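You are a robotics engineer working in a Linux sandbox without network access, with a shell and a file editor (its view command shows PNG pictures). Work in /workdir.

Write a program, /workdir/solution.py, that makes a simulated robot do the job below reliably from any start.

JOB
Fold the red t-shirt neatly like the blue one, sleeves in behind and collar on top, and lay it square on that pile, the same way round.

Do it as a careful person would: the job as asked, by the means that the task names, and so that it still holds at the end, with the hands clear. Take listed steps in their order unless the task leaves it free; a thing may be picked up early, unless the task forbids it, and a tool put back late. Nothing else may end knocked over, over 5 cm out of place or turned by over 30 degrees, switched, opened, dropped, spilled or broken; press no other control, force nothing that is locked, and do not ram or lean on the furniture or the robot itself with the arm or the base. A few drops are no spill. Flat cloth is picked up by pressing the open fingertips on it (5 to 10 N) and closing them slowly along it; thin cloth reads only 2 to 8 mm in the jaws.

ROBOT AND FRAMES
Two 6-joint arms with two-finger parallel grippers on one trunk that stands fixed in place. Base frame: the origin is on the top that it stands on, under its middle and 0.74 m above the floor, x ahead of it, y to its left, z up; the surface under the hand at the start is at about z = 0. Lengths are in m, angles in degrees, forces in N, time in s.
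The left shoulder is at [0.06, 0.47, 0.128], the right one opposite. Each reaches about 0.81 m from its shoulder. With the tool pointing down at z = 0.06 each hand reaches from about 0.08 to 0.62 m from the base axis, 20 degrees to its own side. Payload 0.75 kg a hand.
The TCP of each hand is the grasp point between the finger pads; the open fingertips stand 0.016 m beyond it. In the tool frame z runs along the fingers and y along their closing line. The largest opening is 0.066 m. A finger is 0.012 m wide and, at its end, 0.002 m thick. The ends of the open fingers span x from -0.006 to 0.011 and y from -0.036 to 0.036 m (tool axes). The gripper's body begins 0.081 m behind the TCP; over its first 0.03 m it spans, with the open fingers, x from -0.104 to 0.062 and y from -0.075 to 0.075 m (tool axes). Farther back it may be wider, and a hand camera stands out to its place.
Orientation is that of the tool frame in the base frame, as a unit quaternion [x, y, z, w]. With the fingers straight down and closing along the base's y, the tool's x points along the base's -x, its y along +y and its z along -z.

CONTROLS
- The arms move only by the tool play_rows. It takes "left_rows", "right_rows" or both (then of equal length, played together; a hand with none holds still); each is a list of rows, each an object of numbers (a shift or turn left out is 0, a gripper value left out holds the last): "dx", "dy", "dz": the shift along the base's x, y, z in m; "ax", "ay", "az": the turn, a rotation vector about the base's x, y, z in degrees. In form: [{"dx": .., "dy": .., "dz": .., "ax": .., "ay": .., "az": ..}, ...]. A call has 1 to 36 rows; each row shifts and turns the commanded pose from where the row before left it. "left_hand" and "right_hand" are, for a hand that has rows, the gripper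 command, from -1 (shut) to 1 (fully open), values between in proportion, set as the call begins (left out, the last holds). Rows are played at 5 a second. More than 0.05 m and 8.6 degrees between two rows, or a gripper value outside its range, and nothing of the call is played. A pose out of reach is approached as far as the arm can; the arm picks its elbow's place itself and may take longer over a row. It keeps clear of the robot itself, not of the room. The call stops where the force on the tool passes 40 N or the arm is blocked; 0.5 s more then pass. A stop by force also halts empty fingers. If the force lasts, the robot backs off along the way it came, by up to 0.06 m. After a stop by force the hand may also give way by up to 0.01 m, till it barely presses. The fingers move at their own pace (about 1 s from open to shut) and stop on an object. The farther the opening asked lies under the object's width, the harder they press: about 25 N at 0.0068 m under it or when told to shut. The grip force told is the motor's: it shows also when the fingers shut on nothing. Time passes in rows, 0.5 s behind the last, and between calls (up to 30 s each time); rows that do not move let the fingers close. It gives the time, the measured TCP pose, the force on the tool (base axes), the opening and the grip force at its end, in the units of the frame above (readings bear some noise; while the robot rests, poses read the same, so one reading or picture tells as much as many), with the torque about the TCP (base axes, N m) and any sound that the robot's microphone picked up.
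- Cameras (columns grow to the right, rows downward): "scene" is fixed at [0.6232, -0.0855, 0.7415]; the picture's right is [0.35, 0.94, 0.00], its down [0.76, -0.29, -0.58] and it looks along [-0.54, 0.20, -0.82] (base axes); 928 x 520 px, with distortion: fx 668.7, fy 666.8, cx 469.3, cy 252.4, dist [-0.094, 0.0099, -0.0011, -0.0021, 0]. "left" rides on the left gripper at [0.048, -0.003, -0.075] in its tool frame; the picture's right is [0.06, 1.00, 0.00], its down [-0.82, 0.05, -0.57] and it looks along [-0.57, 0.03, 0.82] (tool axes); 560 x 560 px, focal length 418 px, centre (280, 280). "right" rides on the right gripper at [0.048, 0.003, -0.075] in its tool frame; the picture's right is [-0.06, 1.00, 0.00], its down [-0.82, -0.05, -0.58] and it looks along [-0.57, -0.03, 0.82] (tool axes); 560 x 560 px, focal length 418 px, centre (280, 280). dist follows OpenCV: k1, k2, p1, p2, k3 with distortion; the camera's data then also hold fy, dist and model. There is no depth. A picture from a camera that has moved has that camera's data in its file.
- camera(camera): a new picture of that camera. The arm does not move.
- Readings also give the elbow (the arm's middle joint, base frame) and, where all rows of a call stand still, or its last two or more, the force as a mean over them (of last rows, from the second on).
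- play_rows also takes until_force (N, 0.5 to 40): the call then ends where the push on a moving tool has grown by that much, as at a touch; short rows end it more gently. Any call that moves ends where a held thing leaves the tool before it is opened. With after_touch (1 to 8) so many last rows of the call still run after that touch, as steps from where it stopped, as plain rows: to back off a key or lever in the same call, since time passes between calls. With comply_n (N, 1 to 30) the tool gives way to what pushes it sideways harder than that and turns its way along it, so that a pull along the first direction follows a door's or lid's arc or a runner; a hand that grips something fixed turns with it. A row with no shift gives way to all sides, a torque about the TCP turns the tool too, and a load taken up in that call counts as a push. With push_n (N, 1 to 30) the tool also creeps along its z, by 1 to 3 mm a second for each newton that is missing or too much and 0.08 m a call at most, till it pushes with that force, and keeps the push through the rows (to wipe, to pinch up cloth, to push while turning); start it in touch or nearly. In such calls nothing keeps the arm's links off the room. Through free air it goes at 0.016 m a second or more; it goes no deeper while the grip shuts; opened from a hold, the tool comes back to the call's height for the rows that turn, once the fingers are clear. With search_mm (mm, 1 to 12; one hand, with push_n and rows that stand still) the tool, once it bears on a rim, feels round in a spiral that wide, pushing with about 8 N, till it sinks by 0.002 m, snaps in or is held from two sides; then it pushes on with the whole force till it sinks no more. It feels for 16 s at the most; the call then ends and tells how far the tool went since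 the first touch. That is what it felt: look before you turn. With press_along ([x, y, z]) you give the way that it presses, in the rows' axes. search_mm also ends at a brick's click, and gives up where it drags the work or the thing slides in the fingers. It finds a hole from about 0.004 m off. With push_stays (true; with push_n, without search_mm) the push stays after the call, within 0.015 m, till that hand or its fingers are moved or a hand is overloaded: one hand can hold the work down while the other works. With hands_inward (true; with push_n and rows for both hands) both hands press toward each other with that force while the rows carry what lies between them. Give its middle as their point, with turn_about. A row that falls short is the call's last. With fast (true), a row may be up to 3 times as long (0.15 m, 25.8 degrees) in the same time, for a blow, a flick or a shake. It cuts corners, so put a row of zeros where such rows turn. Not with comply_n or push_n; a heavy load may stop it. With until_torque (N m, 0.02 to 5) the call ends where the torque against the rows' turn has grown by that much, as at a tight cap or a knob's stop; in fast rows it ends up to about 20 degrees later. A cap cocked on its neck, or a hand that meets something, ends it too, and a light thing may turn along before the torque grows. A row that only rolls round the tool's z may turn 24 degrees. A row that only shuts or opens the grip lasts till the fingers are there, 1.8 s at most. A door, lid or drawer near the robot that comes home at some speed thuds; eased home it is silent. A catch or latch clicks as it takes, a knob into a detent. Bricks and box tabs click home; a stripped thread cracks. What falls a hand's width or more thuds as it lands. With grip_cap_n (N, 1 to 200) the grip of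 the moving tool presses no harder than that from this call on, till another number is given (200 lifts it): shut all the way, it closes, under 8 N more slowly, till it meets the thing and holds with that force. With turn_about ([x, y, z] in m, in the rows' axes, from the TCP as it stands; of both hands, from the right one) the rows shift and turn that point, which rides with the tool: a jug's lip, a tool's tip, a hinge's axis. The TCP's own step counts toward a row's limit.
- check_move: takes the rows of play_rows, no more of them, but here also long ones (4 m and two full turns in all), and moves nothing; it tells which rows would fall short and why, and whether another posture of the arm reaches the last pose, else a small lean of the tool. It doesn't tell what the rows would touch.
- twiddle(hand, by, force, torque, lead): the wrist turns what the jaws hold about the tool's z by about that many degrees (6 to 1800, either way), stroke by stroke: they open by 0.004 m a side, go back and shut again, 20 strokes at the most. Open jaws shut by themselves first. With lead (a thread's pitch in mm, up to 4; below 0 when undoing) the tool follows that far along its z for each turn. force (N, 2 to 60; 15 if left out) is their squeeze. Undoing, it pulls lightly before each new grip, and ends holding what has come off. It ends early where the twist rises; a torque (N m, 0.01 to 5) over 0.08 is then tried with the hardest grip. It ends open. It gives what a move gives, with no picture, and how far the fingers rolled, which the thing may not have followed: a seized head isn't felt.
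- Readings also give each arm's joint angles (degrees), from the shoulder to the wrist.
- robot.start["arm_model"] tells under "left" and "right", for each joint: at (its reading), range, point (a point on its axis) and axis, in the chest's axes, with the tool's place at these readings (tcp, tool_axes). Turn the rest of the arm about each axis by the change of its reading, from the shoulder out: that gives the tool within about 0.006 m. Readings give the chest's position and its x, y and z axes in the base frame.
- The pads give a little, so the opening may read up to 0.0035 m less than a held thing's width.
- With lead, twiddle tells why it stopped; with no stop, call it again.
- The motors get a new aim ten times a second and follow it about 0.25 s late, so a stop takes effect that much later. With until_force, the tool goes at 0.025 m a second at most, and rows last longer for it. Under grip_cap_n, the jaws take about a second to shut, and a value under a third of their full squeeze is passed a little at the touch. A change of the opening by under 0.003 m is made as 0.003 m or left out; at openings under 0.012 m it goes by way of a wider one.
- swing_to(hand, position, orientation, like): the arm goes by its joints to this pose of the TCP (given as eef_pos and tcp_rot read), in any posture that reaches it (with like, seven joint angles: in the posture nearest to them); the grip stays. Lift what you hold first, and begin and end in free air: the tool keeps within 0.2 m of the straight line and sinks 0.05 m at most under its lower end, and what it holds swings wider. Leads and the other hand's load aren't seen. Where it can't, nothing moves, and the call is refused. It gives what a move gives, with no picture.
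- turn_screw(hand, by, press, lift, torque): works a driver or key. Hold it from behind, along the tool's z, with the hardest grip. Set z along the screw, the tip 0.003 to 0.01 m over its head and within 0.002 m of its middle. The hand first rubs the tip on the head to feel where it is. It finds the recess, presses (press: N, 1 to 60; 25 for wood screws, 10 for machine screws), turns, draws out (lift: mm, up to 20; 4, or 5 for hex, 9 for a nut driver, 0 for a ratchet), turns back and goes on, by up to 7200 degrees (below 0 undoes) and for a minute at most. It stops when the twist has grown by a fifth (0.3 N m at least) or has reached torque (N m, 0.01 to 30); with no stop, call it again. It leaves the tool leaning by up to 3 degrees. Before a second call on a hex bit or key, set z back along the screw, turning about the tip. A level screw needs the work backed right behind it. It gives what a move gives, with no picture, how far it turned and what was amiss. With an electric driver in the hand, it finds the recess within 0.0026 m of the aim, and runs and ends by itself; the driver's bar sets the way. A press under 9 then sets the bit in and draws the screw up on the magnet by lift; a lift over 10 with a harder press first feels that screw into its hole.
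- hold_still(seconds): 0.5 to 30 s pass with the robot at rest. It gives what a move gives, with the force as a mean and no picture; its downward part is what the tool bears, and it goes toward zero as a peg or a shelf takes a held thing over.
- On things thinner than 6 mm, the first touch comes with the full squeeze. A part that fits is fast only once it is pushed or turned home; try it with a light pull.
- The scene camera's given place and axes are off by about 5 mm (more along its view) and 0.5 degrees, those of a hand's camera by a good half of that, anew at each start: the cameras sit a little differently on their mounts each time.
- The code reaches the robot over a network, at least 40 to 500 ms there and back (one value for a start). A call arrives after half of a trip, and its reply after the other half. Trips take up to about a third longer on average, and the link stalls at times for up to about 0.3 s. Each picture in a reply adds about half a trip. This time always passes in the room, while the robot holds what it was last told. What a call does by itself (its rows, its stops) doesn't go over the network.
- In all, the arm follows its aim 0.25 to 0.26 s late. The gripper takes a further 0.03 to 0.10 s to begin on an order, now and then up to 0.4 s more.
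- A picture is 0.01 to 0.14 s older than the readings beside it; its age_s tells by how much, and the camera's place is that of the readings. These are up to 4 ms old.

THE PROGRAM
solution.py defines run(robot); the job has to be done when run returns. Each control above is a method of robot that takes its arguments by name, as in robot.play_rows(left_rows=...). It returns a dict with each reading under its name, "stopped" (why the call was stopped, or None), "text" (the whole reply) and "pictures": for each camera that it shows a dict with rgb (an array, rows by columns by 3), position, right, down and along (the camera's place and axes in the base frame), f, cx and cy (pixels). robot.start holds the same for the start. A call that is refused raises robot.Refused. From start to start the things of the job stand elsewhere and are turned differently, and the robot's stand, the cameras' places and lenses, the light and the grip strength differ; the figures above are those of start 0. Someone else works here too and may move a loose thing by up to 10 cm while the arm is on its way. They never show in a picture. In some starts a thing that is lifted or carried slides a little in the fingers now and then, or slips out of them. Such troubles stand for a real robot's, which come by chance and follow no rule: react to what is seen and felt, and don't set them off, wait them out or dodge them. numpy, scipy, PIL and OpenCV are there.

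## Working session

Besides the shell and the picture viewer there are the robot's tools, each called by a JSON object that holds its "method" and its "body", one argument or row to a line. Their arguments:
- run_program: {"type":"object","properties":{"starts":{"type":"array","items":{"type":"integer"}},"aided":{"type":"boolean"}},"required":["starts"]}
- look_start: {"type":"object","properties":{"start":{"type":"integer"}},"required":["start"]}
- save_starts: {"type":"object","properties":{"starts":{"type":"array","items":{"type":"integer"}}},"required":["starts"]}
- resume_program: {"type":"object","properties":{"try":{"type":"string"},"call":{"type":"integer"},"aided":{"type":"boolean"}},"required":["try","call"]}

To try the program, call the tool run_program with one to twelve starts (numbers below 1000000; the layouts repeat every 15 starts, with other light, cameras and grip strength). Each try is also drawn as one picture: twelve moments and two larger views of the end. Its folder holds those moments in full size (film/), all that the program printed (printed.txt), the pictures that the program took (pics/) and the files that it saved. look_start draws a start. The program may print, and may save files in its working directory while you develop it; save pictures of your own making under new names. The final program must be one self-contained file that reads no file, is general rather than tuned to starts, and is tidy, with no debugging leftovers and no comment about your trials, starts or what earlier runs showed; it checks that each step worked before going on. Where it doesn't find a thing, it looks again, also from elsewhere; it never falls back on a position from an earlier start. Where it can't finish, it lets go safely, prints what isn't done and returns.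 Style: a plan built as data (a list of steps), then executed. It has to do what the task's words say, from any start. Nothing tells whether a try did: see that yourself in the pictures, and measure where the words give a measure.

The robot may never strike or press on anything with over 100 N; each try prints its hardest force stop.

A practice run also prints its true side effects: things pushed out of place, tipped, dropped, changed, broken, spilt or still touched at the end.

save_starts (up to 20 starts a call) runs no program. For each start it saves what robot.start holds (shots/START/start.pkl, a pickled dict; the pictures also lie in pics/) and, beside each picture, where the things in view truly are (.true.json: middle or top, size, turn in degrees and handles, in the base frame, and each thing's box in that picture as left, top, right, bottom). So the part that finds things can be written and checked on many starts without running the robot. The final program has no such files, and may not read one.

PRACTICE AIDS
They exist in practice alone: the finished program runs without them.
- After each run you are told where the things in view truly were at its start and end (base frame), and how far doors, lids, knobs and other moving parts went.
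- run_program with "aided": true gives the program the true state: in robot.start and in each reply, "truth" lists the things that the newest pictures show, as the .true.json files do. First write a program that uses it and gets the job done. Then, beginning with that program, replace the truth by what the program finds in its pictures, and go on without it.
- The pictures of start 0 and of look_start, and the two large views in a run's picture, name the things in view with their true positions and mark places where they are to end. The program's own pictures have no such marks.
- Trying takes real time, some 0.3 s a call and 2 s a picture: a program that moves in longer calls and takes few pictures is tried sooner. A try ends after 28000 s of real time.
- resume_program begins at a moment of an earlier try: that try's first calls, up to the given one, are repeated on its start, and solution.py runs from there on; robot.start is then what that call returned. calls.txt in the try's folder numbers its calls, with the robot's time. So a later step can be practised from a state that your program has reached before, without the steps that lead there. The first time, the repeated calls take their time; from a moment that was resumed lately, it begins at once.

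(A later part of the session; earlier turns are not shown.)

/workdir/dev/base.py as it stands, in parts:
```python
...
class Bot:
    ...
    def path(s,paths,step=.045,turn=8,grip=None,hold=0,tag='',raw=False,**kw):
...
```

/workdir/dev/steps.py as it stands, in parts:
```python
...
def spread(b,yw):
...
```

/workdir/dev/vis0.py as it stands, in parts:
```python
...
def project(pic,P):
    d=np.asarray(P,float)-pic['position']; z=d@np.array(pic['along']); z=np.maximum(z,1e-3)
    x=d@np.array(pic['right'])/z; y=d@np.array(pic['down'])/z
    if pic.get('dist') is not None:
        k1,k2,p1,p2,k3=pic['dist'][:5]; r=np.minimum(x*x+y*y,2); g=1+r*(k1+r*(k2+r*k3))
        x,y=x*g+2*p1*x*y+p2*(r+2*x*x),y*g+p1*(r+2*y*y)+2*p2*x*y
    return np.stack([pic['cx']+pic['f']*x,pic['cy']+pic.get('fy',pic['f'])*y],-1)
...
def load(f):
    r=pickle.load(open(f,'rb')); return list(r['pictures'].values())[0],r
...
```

{"method": "run_program", "body": {
  "starts": [0,4,10,12,13,14,6,8],
  "aided": true
}}

```text
start 0: the program ran to its end; ended at 138 s after 64 calls; force stops 0; side effects: none; picture: runs/005_start0/film.png
truly, at the start (base frame, m): red merino t-shirt middle [0.375, 0.013, 0.023], its own corners (two of the hem, then the upper outer ends) [[0.284, 0.019, 0.002], [0.335, -0.057, 0.015], [0.403, -0.087, 0.011], [0.37, 0.12, 0.001]], the middle of its top edge [0.468, -0.05, 0.015], 24% lying open; folded blue t-shirt middle [0.385, -0.384, 0.03], turned -89.0 degrees; yellow heddle shaft middle [0.352, 0.408, 0.047], turned -90.0 degrees; folded yellow t-shirt middle [0.391, -0.378, 0.01], turned -91.0 degrees; white raddle middle [0.387, 0.408, 0.047], turned -90.0 degrees; purple warp beam middle [0.289, 0.408, 0.016], turned -90.0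 degrees; blue heddle shaft middle [0.422, 0.408, 0.047], turned -90.0 degrees; bare cloth beam middle [0.225, 0.408, 0.016], turned -90.0 degrees; red heddle shaft middle [0.457, 0.408, 0.047], turned -90.0 degrees; green heddle shaft middle [0.492, 0.408, 0.047], turned -90.0 degrees; black reed middle [0.527, 0.408, 0.047], turned -90.0 degrees
truly, at the end (base frame, m): red merino t-shirt middle [0.399, -0.388, 0.059], its own corners (two of the hem, then the upper outer ends) [[0.379, -0.397, 0.057], [0.422, -0.369, 0.042], [0.442, -0.386, 0.051], [0.471, -0.349, 0.052]], the middle of its top edge [0.504, -0.385, 0.014], 29% lying open
truly, parts that move: mailer left back ear turns from 90 (shut) to 0 (open) degrees: 0 at the start, 0 to 0 on the way, 0 at the end; mailer left lid wing turns from 90 (shut) to 0 (open) degrees: 0 at the start, 0 to 0 on the way, 0 at the end; mailer left side turns from 90 (shut) to 0 (open) degrees: 0 at the start, 0 to 0 on the way, 0 at the end

start 4: the program ran to its end; ended at 140 s after 64 calls; force stops 0; side effects: none; picture: runs/005_start4/film.png
truly, at the start (base frame, m): red merino t-shirt middle [0.413, -0.039, 0.023], its own corners (two of the hem, then the upper outer ends) [[0.322, -0.027, 0.002], [0.368, -0.106, 0.015], [0.435, -0.141, 0.011], [0.414, 0.069, 0.001]], the middle of its top edge [0.502, -0.107, 0.015], 24% lying open; yellow heddle shaft middle [0.352, 0.358, 0.047], turned -90.0 degrees; white raddle middle [0.387, 0.358, 0.047], turned -90.0 degrees; blue heddle shaft middle [0.422, 0.358, 0.047], turned -90.0 degrees; purple warp beam middle [0.289, 0.358, 0.016], turned -90.0 degrees; red heddle shaft middle [0.457, 0.358, 0.047], turned -90.0 degrees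; green heddle shaft middle [0.492, 0.358, 0.047], turned -90.0 degrees; bare cloth beam middle [0.225, 0.358, 0.016], turned -90.0 degrees; folded blue t-shirt middle [0.385, -0.434, 0.03], turned -89.0 degrees; black reed middle [0.527, 0.358, 0.047], turned -90.0 degrees; folded yellow t-shirt middle [0.391, -0.428, 0.01], turned -91.0 degrees
truly, at the end (base frame, m): red merino t-shirt middle [0.378, -0.434, 0.058], its own corners (two of the hem, then the upper outer ends) [[0.419, -0.418, 0.047], [0.421, -0.437, 0.05], [0.47, -0.361, 0.028], [0.41, -0.399, 0.09]], the middle of its top edge [0.461, -0.427, 0.047], 28% lying open
truly, parts that move: mailer left back ear turns from 90 (shut) to 0 (open) degrees: 0 at the start, 0 to 0 on the way, 0 at the end; mailer left lid wing turns from 90 (shut) to 0 (open) degrees: 0 at the start, 0 to 0 on the way, 0 at the end

start 10: the program ran to its end; ended at 129 s after 64 calls; force stops 0; side effects: none; picture: runs/005_start10/film.png
truly, at the start (base frame, m): red merino t-shirt middle [0.402, -0.019, 0.023], its own corners (two of the hem, then the upper outer ends) [[0.316, -0.05, 0.002], [0.393, -0.099, 0.015], [0.468, -0.1, 0.011], [0.354, 0.077, 0.001]], the middle of its top edge [0.512, -0.039, 0.015], 24% lying open; folded blue t-shirt middle [0.385, -0.434, 0.03], turned -89.0 degrees; folded yellow t-shirt middle [0.391, -0.429, 0.01], turned -91.0 degrees; yellow heddle shaft middle [0.353, 0.358, 0.047], turned -90.0 degrees; white raddle middle [0.388, 0.358, 0.047], turned -90.0 degrees; blue heddle shaft middle [0.423, 0.358, 0.047], turned -90.0 degrees; red heddle shaft middle [0.458, 0.358, 0.047], turned -90.0 degrees; purple warp beam middle [0.289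, 0.358, 0.016], turned -90.0 degrees; green heddle shaft middle [0.493, 0.358, 0.047], turned -90.0 degrees; bare cloth beam middle [0.225, 0.358, 0.016], turned -90.0 degrees; black reed middle [0.528, 0.358, 0.047], turned -90.0 degrees
truly, at the end (base frame, m): red merino t-shirt middle [0.377, -0.422, 0.052], its own corners (two of the hem, then the upper outer ends) [[0.412, -0.407, 0.042], [0.363, -0.5, 0.05], [0.373, -0.482, 0.042], [0.496, -0.337, 0.001]], the middle of its top edge [0.481, -0.48, 0.042], 37% lying open

start 12: the program ran to its end; ended at 167 s after 78 calls; force stops 1, the hardest at 40 N; side effects: none; picture: runs/005_start12/film.png
truly, at the start (base frame, m): red merino t-shirt middle [0.321, 0.032, 0.023], its own corners (two of the hem, then the upper outer ends) [[0.232, 0.015, 0.002], [0.3, -0.046, 0.015], [0.374, -0.058, 0.011], [0.29, 0.135, 0.001]], the middle of its top edge [0.427, -0.006, 0.015], 24% lying open; folded blue t-shirt middle [0.385, -0.384, 0.03], turned -89.0 degrees; folded yellow t-shirt middle [0.391, -0.379, 0.01], turned -91.0 degrees; blue heddle shaft middle [0.423, 0.408, 0.047], turned -90.0 degrees; black reed middle [0.528, 0.408, 0.047], turned -90.0 degrees
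truly, at the end (base frame, m): red merino t-shirt middle [0.41, 0.011, 0.016], its own corners (two of the hem, then the upper outer ends) [[0.428, 0.121, 0.002], [0.464, -0.08, 0.002], [0.46, -0.007, 0.004], [0.458, 0.086, 0.01]], the middle of its top edge [0.505, 0.005, 0.004], 36% lying open
truly, parts that move: mailer left lid wing turns from 90 (shut) to 0 (open) degrees: 0 at the start, 0 to 0 on the way, 0 at the end; mailer left back ear turns from 90 (shut) to 0 (open) degrees: 0 at the start, 0 to 0 on the way, 0 at the end; mailer left side turns from 90 (shut) to 0 (open) degrees: 0 at the start, 0 to 0 on the way, 0 at the end; mailer lid flap turns from 90 (shut) to 0 (open) degrees: 0 at the start, 0 to 0 on the way, 0 at the end; mailer lid turns from 90 (shut) to 0 (open) degrees: -0 at the start, -0 to -0 on the way, -0 at the end; mailer back wall turns from 90 (shut) to 0 (open) degrees: -0 at the start, -0 to -0 on the way, -0 at the end; mailer left front ear turns from 90 (shut) to 0 (open) degrees: -0 at the start, -0 to -0 on the way, -0 at the end

start 13: the program ran to its end; ended at 151 s after 65 calls; force stops 0; side effects: none; picture: runs/005_start13/film.png
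truly, at the start (base frame, m): red merino t-shirt middle [0.369, -0.148, 0.023], its own corners (two of the hem, then the upper outer ends) [[0.28, -0.131, 0.002], [0.321, -0.213, 0.015], [0.385, -0.251, 0.011], [0.378, -0.041, 0.001]], the middle of its top edge [0.454, -0.222, 0.015], 24% lying open; yellow heddle shaft middle [0.352, 0.308, 0.047], turned -90.0 degrees; white raddle middle [0.387, 0.308, 0.047], turned -90.0 degrees; blue heddle shaft middle [0.422, 0.308, 0.047], turned -90.0 degrees; purple warp beam middle [0.289, 0.308, 0.016], turned -90.0 degrees; green heddle shaft middle [0.492, 0.308, 0.047], turned -90.0 degrees; folded blue t-shirt middle [0.385, -0.484, 0.03], turned -89.0 degrees; folded yellow t-shirt middle [0.391, -0.478, 0.01], turned -91.0 degrees; black reed middle [0.527, 0.308, 0.047], turned -90.0 degrees
truly, at the end (base frame, m): red merino t-shirt middle [0.401, -0.493, 0.058], its own corners (two of the hem, then the upper outer ends) [[0.417, -0.43, 0.047], [0.428, -0.437, 0.042], [0.5, -0.537, 0.001], [0.46, -0.45, 0.045]], the middle of its top edge [0.484, -0.538, 0.044], 26% lying open
truly, parts that move: mailer left back ear turns from 90 (shut) to 0 (open) degrees: 0 at the start, 0 to 0 on the way, 0 at the end; mailer left lid wing turns from 90 (shut) to 0 (open) degrees: 0 at the start, 0 to 0 on the way, 0 at the end; mailer left side turns from 90 (shut) to 0 (open) degrees: 0 at the start, 0 to 0 on the way, 0 at the end

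start 14: the program ran to its end; ended at 147 s after 65 calls; force stops 0; side effects: none; picture: runs/005_start14/film.png
truly, at the start (base frame, m): red merino t-shirt middle [0.296, -0.079, 0.023], its own corners (two of the hem, then the upper outer ends) [[0.207, -0.061, 0.002], [0.247, -0.143, 0.015], [0.312, -0.182, 0.011], [0.305, 0.028, 0.001]], the middle of its top edge [0.381, -0.153, 0.015], 24% lying open; folded blue t-shirt middle [0.385, -0.484, 0.03], turned -89.0 degrees; yellow heddle shaft middle [0.352, 0.308, 0.047], turned -90.0 degrees; white raddle middle [0.387, 0.308, 0.047], turned -90.0 degrees; folded yellow t-shirt middle [0.391, -0.478, 0.01], turned -91.0 degrees; blue heddle shaft middle [0.422, 0.308, 0.047], turned -90.0 degrees; red heddle shaft middle [0.457, 0.308, 0.047], turned -90.0 degrees; purple warp beam middle [0.289, 0.308, 0.016], turned -90.0 degrees; green heddle shaft middle [0.492, 0.308, 0.047], turned -90.0 degrees; black reed middle [0.527, 0.308, 0.047], turned -90.0 degrees; purple spool middle [0.24, -0.665, 0.011], turned -90.0 degrees
truly, at the end (base frame, m): red merino t-shirt middle [0.405, -0.483, 0.058], its own corners (two of the hem, then the upper outer ends) [[0.427, -0.437, 0.045], [0.42, -0.488, 0.042], [0.502, -0.56, 0.006], [0.482, -0.41, 0.026]], the middle of its top edge [0.5, -0.519, 0.036], 28% lying open
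truly, parts that move: mailer left back ear turns from 90 (shut) to 0 (open) degrees: 0 at the start, 0 to 0 on the way, 0 at the end; mailer left lid wing turns from 90 (shut) to 0 (open) degrees: 0 at the start, 0 to 0 on the way, 0 at the end; mailer left side turns from 90 (shut) to 0 (open) degrees: 0 at the start, 0 to 0 on the way, 0 at the end; mailer left front ear turns from 90 (shut) to 0 (open) degrees: -0 at the start, -0 to -0 on the way, -0 at the end

start 6: the program ran to its end; ended at 160 s after 75 calls; force stops 0; side effects: none; picture: runs/005_start6/film.png
truly, at the start (base frame, m): red merino t-shirt middle [0.381, 0.16, 0.023], its own corners (two of the hem, then the upper outer ends) [[0.296, 0.126, 0.002], [0.375, 0.079, 0.015], [0.45, 0.082, 0.011], [0.33, 0.254, 0.001]], the middle of its top edge [0.492, 0.144, 0.015], 24% lying open; white raddle middle [0.388, 0.508, 0.047], turned -90.0 degrees; blue heddle shaft middle [0.423, 0.508, 0.047], turned -90.0 degrees; yellow heddle shaft middle [0.353, 0.508, 0.047], turned -90.0 degrees; red heddle shaft middle [0.458, 0.508, 0.047], turned -90.0 degrees; green heddle shaft middle [0.493, 0.508, 0.047], turned -90.0 degrees; black reed middle [0.528, 0.508, 0.047], turned -90.0 degrees; folded blue t-shirt middle [0.385, -0.284, 0.03], turned -89.0 degrees; bare cloth beam middle [0.225, 0.508, 0.016], turned -90.0 degrees; folded yellow t-shirt middle [0.391, -0.279, 0.01], turned -91.0 degrees
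truly, at the end (base frame, m): red merino t-shirt middle [0.367, -0.28, 0.05], its own corners (two of the hem, then the upper outer ends) [[0.384, -0.129, 0.002], [0.446, -0.33, 0.06], [0.423, -0.285, 0.047], [0.387, -0.223, 0.053]], the middle of its top edge [0.473, -0.278, 0.042], 37% lying open
truly, parts that move: mailer left lid wing turns from 90 (shut) to 0 (open) degrees: 0 at the start, 0 to 0 on the way, 0 at the end; mailer left back ear turns from 90 (shut) to 0 (open) degrees: 0 at the start, 0 to 0 on the way, 0 at the end; mailer left side turns from 90 (shut) to 0 (open) degrees: 0 at the start, 0 to 0 on the way, 0 at the end; mailer lid flap turns from 90 (shut) to 0 (open) degrees: 0 at the start, 0 to 0 on the way, 0 at the end; mailer lid turns from 90 (shut) to 0 (open) degrees: -0 at the start, -0 to -0 on the way, -0 at the end; mailer back wall turns from 90 (shut) to 0 (open) degrees: -0 at the start, -0 to -0 on the way, -0 at the end; mailer left front ear turns from 90 (shut) to 0 (open) degrees: -0 at the start, -0 to -0 on the way, -0 at the end

start 8: the program ran to its end; ended at 137 s after 64 calls; force stops 2, the hardest at 53 N; side effects: loom red was pushed out of place; picture: runs/005_start8/film.png
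truly, at the start (base frame, m): red merino t-shirt middle [0.427, -0.202, 0.023], its own corners (two of the hem, then the upper outer ends) [[0.337, -0.213, 0.002], [0.401, -0.278, 0.015], [0.474, -0.295, 0.011], [0.402, -0.097, 0.001]], the middle of its top edge [0.53, -0.246, 0.015], 24% lying open; white raddle middle [0.388, 0.258, 0.047], turned -90.0 degrees; blue heddle shaft middle [0.423, 0.258, 0.047], turned -90.0 degrees; yellow heddle shaft middle [0.353, 0.258, 0.047], turned -90.0 degrees; red heddle shaft middle [0.458, 0.258, 0.047], turned -90.0 degrees; folded blue t-shirt middle [0.385, -0.534, 0.03], turned -89.0 degrees; green heddle shaft middle [0.493, 0.258, 0.047], turned -90.0 degrees; folded yellow t-shirt middle [0.391, -0.529, 0.01], turned -91.0 degrees; black reed middle [0.528, 0.258, 0.047], turned -90.0 degrees; purple warp beam middle [0.289, 0.258, 0.016], turned -90.0 degrees; bare cloth beam middle [0.225, 0.258, 0.016], turned -90.0 degrees
truly, at the end (base frame, m): red merino t-shirt middle [0.332, -0.164, 0.017], its own corners (two of the hem, then the upper outer ends) [[0.455, -0.189, 0.006], [0.245, -0.213, 0.038], [0.244, -0.272, 0.008], [0.439, -0.127, 0.008]], the middle of its top edge [0.322, -0.076, 0.021], 32% lying open
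truly, parts that move: mailer left lid wing turns from 90 (shut) to 0 (open) degrees: 0 at the start, 0 to 0 on the way, 0 at the end
```

```bash
cd /workdir; python3 dev/vis0.py 005 relay,side1,side2,end 0,4,10,12; cp pics/m.png pics/m1.png;python3 dev/vis0.py 005 relay,side1,side2,end 13,14,6,8
```

```text
(no output)
```

View /workdir/pics/m1.png

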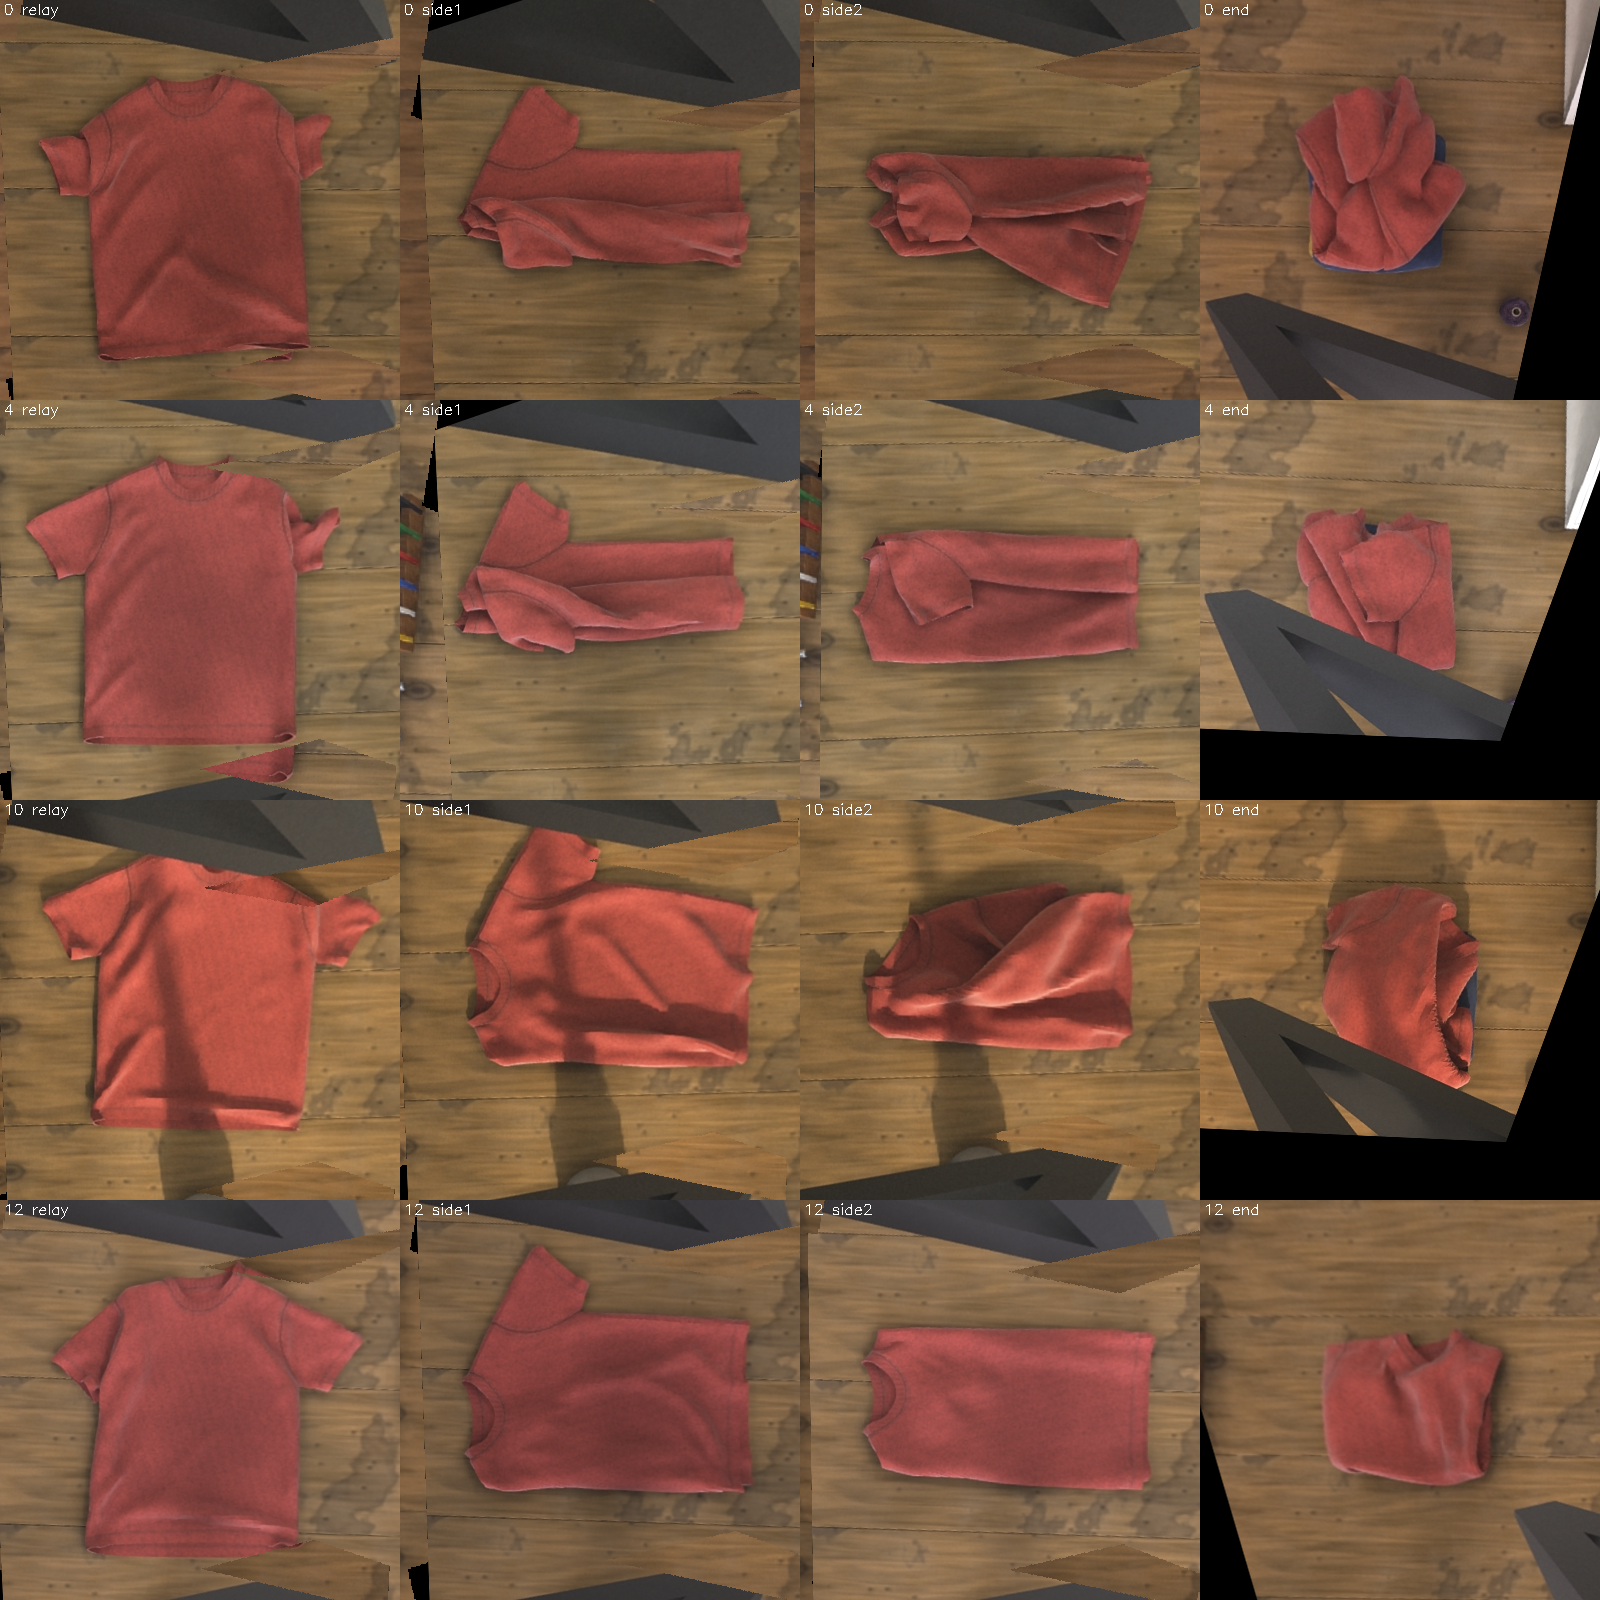

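View /workdir/pics/m.png

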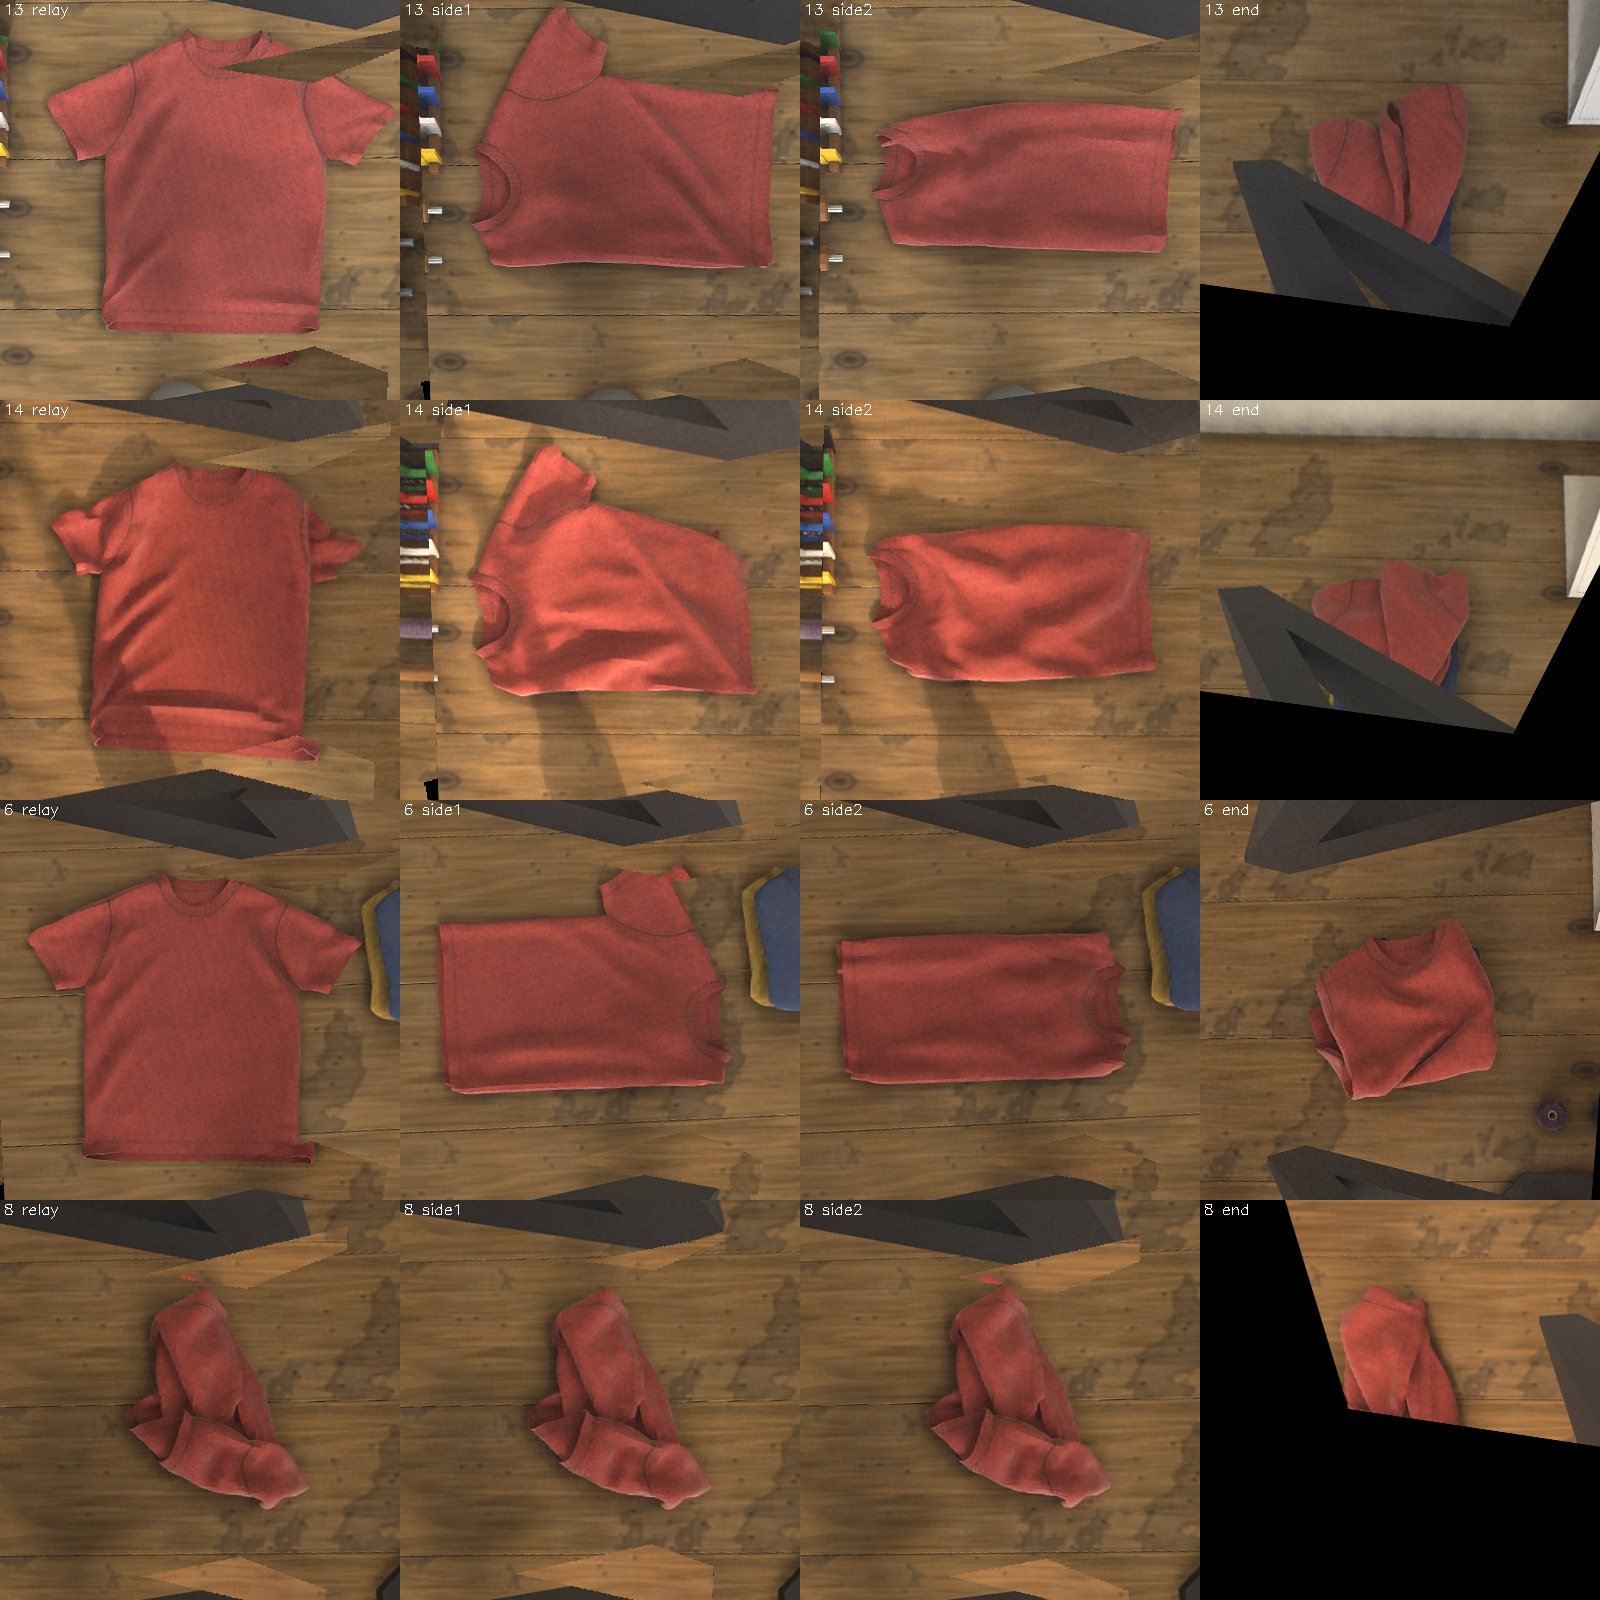

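```bash
cd /workdir
cat > dev/raw.py <<'EOF'
import sys; sys.path.insert(0,'dev')
from vis0 import *
# run cols size items(start:pattern)
run=sys.argv[1]; cols=int(sys.argv[2]); S=int(sys.argv[3]); ims=[]
for it in sys.argv[4:]:
    s,pat=it.split(':')
    for f in sorted(glob.glob(f'runs/{run}_start{s}/shot_*{pat}.pkl')):
        pic,r=load(f); im=np.asarray(pic['rgb'],np.uint8)
        T=[t for t in r.get('truth') or [] if 'merino' in t['name']]
        if T:
            c=np.array(T[0]['centre']); uv=project(pic,c); h=int(pic['f']*.2/np.linalg.norm(c-pic['position']))
            if h<280: im=cv2.getRectSubPix(im,(2*h,2*h),tuple(map(float,uv)))
        if pic['down'][2]>.3 and 'scene' not in f: im=im[::-1,::-1]
        im=cv2.resize(im,(S,S),interpolation=cv2.INTER_CUBIC); cv2.putText(im,s+' '+f.split('shot_')[1][:-4],(3,14),0,.5,(255,255,255),1); ims.append(im)
while len(ims)%cols: ims.append(ims[0]*0)
cv2.imwrite('pics/m.png',np.vstack([np.hstack(ims[i:i+cols]) for i in range(0,len(ims),cols)])[...,::-1])
EOF
python3 dev/raw.py 005 5 330 4:hang1 0:hang1 13:hang1 13:hang2 12:hang2 13:hang3 14:left_hang4 12:hang3 6:hang3 12:right_cross 6:right_cross 6:carry 6:scene_end 12:slide 12:shut
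grep -h -E "force|short" runs/005_start{8,12}/log.txt | cut -c1-230; for s in 0 4 10 12 13 14 6 8; do echo $s $(grep -E "\] (grip|lay)" runs/005_start$s/log.txt | awk '{for(i=1;i<=NF;i++) if($i=="w" && $(i+1)<0.018) printf "%s%s:%.1f ", substr($3,1,1),$4,$(i+1)*1000}'); done; grep -h -E "hang1|right side1" runs/005_start{0,4,12,6}/log.txt | cut -c1-220
```

```text
[283s t=55.9] lay l [0.25  0.009 0.077] err [100.  30.  52.] [ 3. -7.  2.] F [1.9, -1.1, -0.8] w 0.0 stopped in row 15 (right hand): the force on the tool passed its limit at 53 N (the readings are from after the stop) (hand on th
[283s t=55.9] lay r [ 0.252 -0.189  0.075] err [102. -42.  50.] [-8. -8. -5.] F [1.5, -0.2, -2.5] w 0.0042 stopped in row 15 (right hand): the force on the tool passed its limit at 53 N (the readings are from after the stop) (hand
[314s t=69.0] hover l [ 0.266 -0.135  0.18 ] err [  6.  68. 124.] [28. -1. -3.] F [-2.0, 16.7, -0.7] w 0.0356  ['left hand out of reach, approached as far as the arm can: row 21 (row 21: the arm would meet the other arm; short by 
[314s t=69.0] hover r [ 0.259 -0.15   0.174] err [ 15. -22. 118.] [-3.  1.  8.] F [1.4, -10.3, 2.1] w 0.0361  ['left hand out of reach, approached as far as the arm can: row 21 (row 21: the arm would meet the other arm; short by 0
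[316s t=69.8] down l [ 0.266 -0.135  0.18 ] err [  6.  67. 158.] [28. -2. -3.] F [1.3, -3.5, 2.2] w 0.0356 stopped in row 1 (left hand): the arm was blocked (hand on the other arm); the commanded pose is now the measured one ['lef
[316s t=69.8] down r [ 0.259 -0.151  0.173] err [ 16. -23. 151.] [-3.  1.  8.] F [0.4, -1.3, -1.4] w 0.0361 stopped in row 1 (left hand): the arm was blocked (hand on the other arm); the commanded pose is now the measured one ['le
[344s t=94.1] hover l [0.326 0.039 0.144] err [28. 51. 88.] [21. -0.  0.] F [1.2, -1.6, 0.0] w 0.0356 stopped in row 29 (left hand): the force on the tool passed its limit at 40 N (the readings are from after the stop) (hand on th
[344s t=94.1] hover r [ 0.334 -0.14   0.148] err [ 36. -52.  92.] [-21.  -0.   0.] F [2.1, 0.4, 0.5] w 0.0361 stopped in row 29 (left hand): the force on the tool passed its limit at 40 N (the readings are from after the stop) (ha
[347s t=96.0] down l [0.349 0.038 0.066] err [51. 51. 45.] [13.  1.  1.] F [-1.0, 29.5, 2.5] w 0.0356  ['left hand out of reach, approached as far as the arm can: row 6 (row 6: the arm would meet the other arm; short by 0.009 m an
[347s t=96.0] down r [ 0.35  -0.149  0.072] err [ 52. -60.  50.] [-16.   1.  -1.] F [3.5, -28.6, 2.0] w 0.0361  ['left hand out of reach, approached as far as the arm can: row 6 (row 6: the arm would meet the other arm; short by 0
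[350s t=99.6] lift l [0.349 0.039 0.057] err [ -91.   50. -134.] [ 13. -10.  14.] F [-1.4, 0.4, -0.7] w 0.0 stopped in row 1 (left hand): the arm was blocked (hand on the other arm); the commanded pose is now the measured one ['le
[350s t=99.6] lift r [ 0.349 -0.149  0.062] err [ -91.  -58. -129.] [-16.   1.  -2.] F [-0.8, -0.9, -0.9] w 0.0 stopped in row 1 (left hand): the arm was blocked (hand on the other arm); the commanded pose is now the measured one 
[354s t=101.3] lay l [0.413 0.039 0.137] err [155.  49. 112.] [ 9. -9.  2.] F [-8.5, 32.0, -2.3] w 0.0  ['left hand out of reach, approached as far as the arm can: row 4 (row 4: the arm would meet the other arm; short by 0.013 m a
[354s t=101.3] lay r [ 0.415 -0.152  0.141] err [157. -61. 116.] [-12.  -8.  -2.] F [-1.9, -30.7, 0.0] w 0.0  ['left hand out of reach, approached as far as the arm can: row 4 (row 4: the arm would meet the other arm; short by 0.0
[363s t=80.9] off l [0.21  0.16  0.036] err [ 40.   0. -80.] [0. 0. 0.] F [0.3, 0.3, 2.0] w 0.0205  ['left hand out of reach, approached as far as the arm can: row 1 (row 1: joint 6 at its end (1 is at the shoulder); short by 0.03
[363s t=80.9] off r [ 0.183 -0.16   0.037] err [ 11.   3. -70.] [ 0. -0. -1.] F [1.5, 3.4, -0.3] w 0.0196  ['left hand out of reach, approached as far as the arm can: row 1 (row 1: joint 6 at its end (1 is at the shoulder); short 
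[626s t=136.4] lay l [0.342 0.067 0.07 ] err [52.  1. 42.] [ -0. -10.   1.] F [3.0, -4.1, -1.7] w 0.0034  ['right hand out of reach, approached as far as the arm can: row 9 (row 9: joint 6 at its end (1 is at the shoulder); short 
[626s t=136.4] lay r [ 0.347 -0.07   0.076] err [57. -4. 48.] [ -1. -11.  -1.] F [3.2, 4.1, -1.2] w 0.0049  ['right hand out of reach, approached as far as the arm can: row 9 (row 9: joint 6 at its end (1 is at the shoulder); shor
[640s t=139.4] off l [0.31  0.066 0.087] err [  9.  -3. -61.] [-1.  0. -1.] F [2.4, -3.4, -0.5] w 0.0256  ['right hand out of reach, approached as far as the arm can: row 1 (row 1: joint 6 at its end (1 is at the shoulder); short 
[640s t=139.4] off r [ 0.331 -0.07   0.085] err [ 23.  -1. -71.] [ 0. -1.  0.] F [2.4, 4.7, -2.2] w 0.0248  ['right hand out of reach, approached as far as the arm can: row 1 (row 1: joint 6 at its end (1 is at the shoulder); shor
[652s t=150.8] slide r [ 0.422 -0.116  0.029] err [  6. -54.  -0.] [-1.  1.  0.] F [3.8, 2.3, -1.2] w 0.0495 stopped in row 3 (right hand): the force on the tool passed its limit at 40 N (the readings are from after the stop); the
0 gl:3.8 gr:2.9 ll:2.9 lr:2.6 gl:3.5 gr:3.5 ll:3.2 lr:3.5 gl:4.6 gr:2.9 ll:4.1 lr:2.6 gl:4.1 gr:3.2 ll:3.8 lr:3.2 gr:4.3 lr:4.1
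4 gl:2.7 gr:2.2 ll:2.7 lr:2.2 gl:3.5 gr:3.2 ll:3.2 lr:3.0 gl:5.3 gr:2.5 ll:3.0 lr:2.2 gl:4.3 gr:5.7 ll:4.0 lr:2.7 gr:6.0 lr:3.7
10 gl:2.2 gr:2.2 ll:1.9 lr:2.2 gl:3.2 gr:2.6 ll:3.2 lr:2.6 gl:2.9 gr:2.9 ll:2.9 lr:2.9 gl:0.0 gr:1.9 ll:0.0 lr:1.9 gr:6.7 lr:6.1
12 gl:4.5 gr:3.1 ll:4.3 lr:2.7 gl:3.6 gr:3.4 ll:3.4 lr:3.2 gl:3.4 gr:2.9 ll:3.4 lr:2.7 gl:4.5 gr:3.2 ll:4.1 lr:3.2 gl:3.6 gr:6.8 ll:3.4 lr:4.9
13 gl:3.2 gr:2.3 ll:3.2 lr:2.0 gl:5.8 gr:4.6 ll:3.5 lr:4.3 gl:4.6 gr:2.3 ll:4.1 lr:2.0 gl:2.9 gr:3.8 ll:2.9 lr:3.5 gr:4.1 lr:3.8
14 gl:3.0 gr:3.3 ll:3.0 lr:3.3 gl:3.3 gr:3.3 ll:3.3 lr:3.0 gl:4.2 gr:1.5 ll:3.6 lr:1.5 gl:6.0 gr:3.0 ll:3.0 lr:2.7 gr:2.7 lr:2.7
6 gl:3.5 gr:2.3 ll:3.1 lr:2.3 gl:7.4 gr:3.1 ll:3.5 lr:3.1 gl:6.6 gr:5.1 ll:3.1 lr:3.1 gl:3.5 gr:3.1 ll:3.5 lr:3.1 gl:4.3 gr:5.1 ll:3.9 lr:5.1 gr:7.4
8 gl:4.5 gr:2.8 ll:4.2 lr:0.0 gl:0.0 gr:8.1 ll:0.0 lr:4.2 gl:8.1 gr:8.4 ll:9.0 lr:8.7 gl:0.0 gr:0.0 ll:0.0 lr:0.0 gr:0.0 lr:0.0
[327s] shot 7 scene hang1 {'top_z': 0.374, 'own_corners': [[0.535, -0.182, 0.32], [0.544, -0.16, 0.12], [0.549, 0.1, 0.062], [0.515, 0.125, 0.249]], 'lies_open': 0.17, 'neck': [0.565, 0.166, 0.28]}
[364s] shot 9 right side1 {'top_z': 0.05, 'own_corners': [[0.328, -0.173, 0.002], [0.463, -0.175, 0.005], [0.548, 0.112, 0.007], [0.334, 0.125, 0.001]], 'lies_open': 0.52, 'neck': [0.363, 0.178, 0.007]}
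[316s] shot 7 scene hang1 {'top_z': 0.369, 'own_corners': [[0.532, -0.178, 0.318], [0.535, -0.157, 0.122], [0.54, 0.137, 0.057], [0.516, 0.098, 0.25]], 'lies_open': 0.16, 'neck': [0.541, 0.179, 0.28]}
[348s] shot 9 right side1 {'top_z': 0.043, 'own_corners': [[0.372, -0.161, 0.015], [0.456, -0.16, 0.013], [0.529, 0.134, 0.006], [0.318, 0.111, 0.007]], 'lies_open': 0.46, 'neck': [0.361, 0.197, 0.006]}
[322s] shot 7 scene hang1 {'top_z': 0.372, 'own_corners': [[0.545, -0.17, 0.312], [0.535, -0.182, 0.152], [0.543, 0.103, 0.053], [0.521, 0.113, 0.257]], 'lies_open': 0.17, 'neck': [0.557, 0.174, 0.273]}
[375s] shot 9 right side1 {'top_z': 0.025, 'own_corners': [[0.239, -0.183, 0.002], [0.426, -0.181, 0.009], [0.51, 0.114, 0.004], [0.28, 0.101, 0.008]], 'lies_open': 0.78, 'neck': [0.284, 0.184, 0.002]}
[352s] shot 7 scene hang1 {'top_z': 0.366, 'own_corners': [[0.561, 0.204, 0.131], [0.536, 0.198, 0.314], [0.515, -0.09, 0.228], [0.552, -0.065, 0.07]], 'lies_open': 0.16, 'neck': [0.56, -0.142, 0.288]}
[392s] shot 9 right side1 {'top_z': 0.026, 'own_corners': [[0.428, 0.221, 0.012], [0.244, 0.211, 0.002], [0.306, -0.071, 0.001], [0.502, -0.067, 0.007]], 'lies_open': 0.77, 'neck': [0.281, -0.152, 0.002]}
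```

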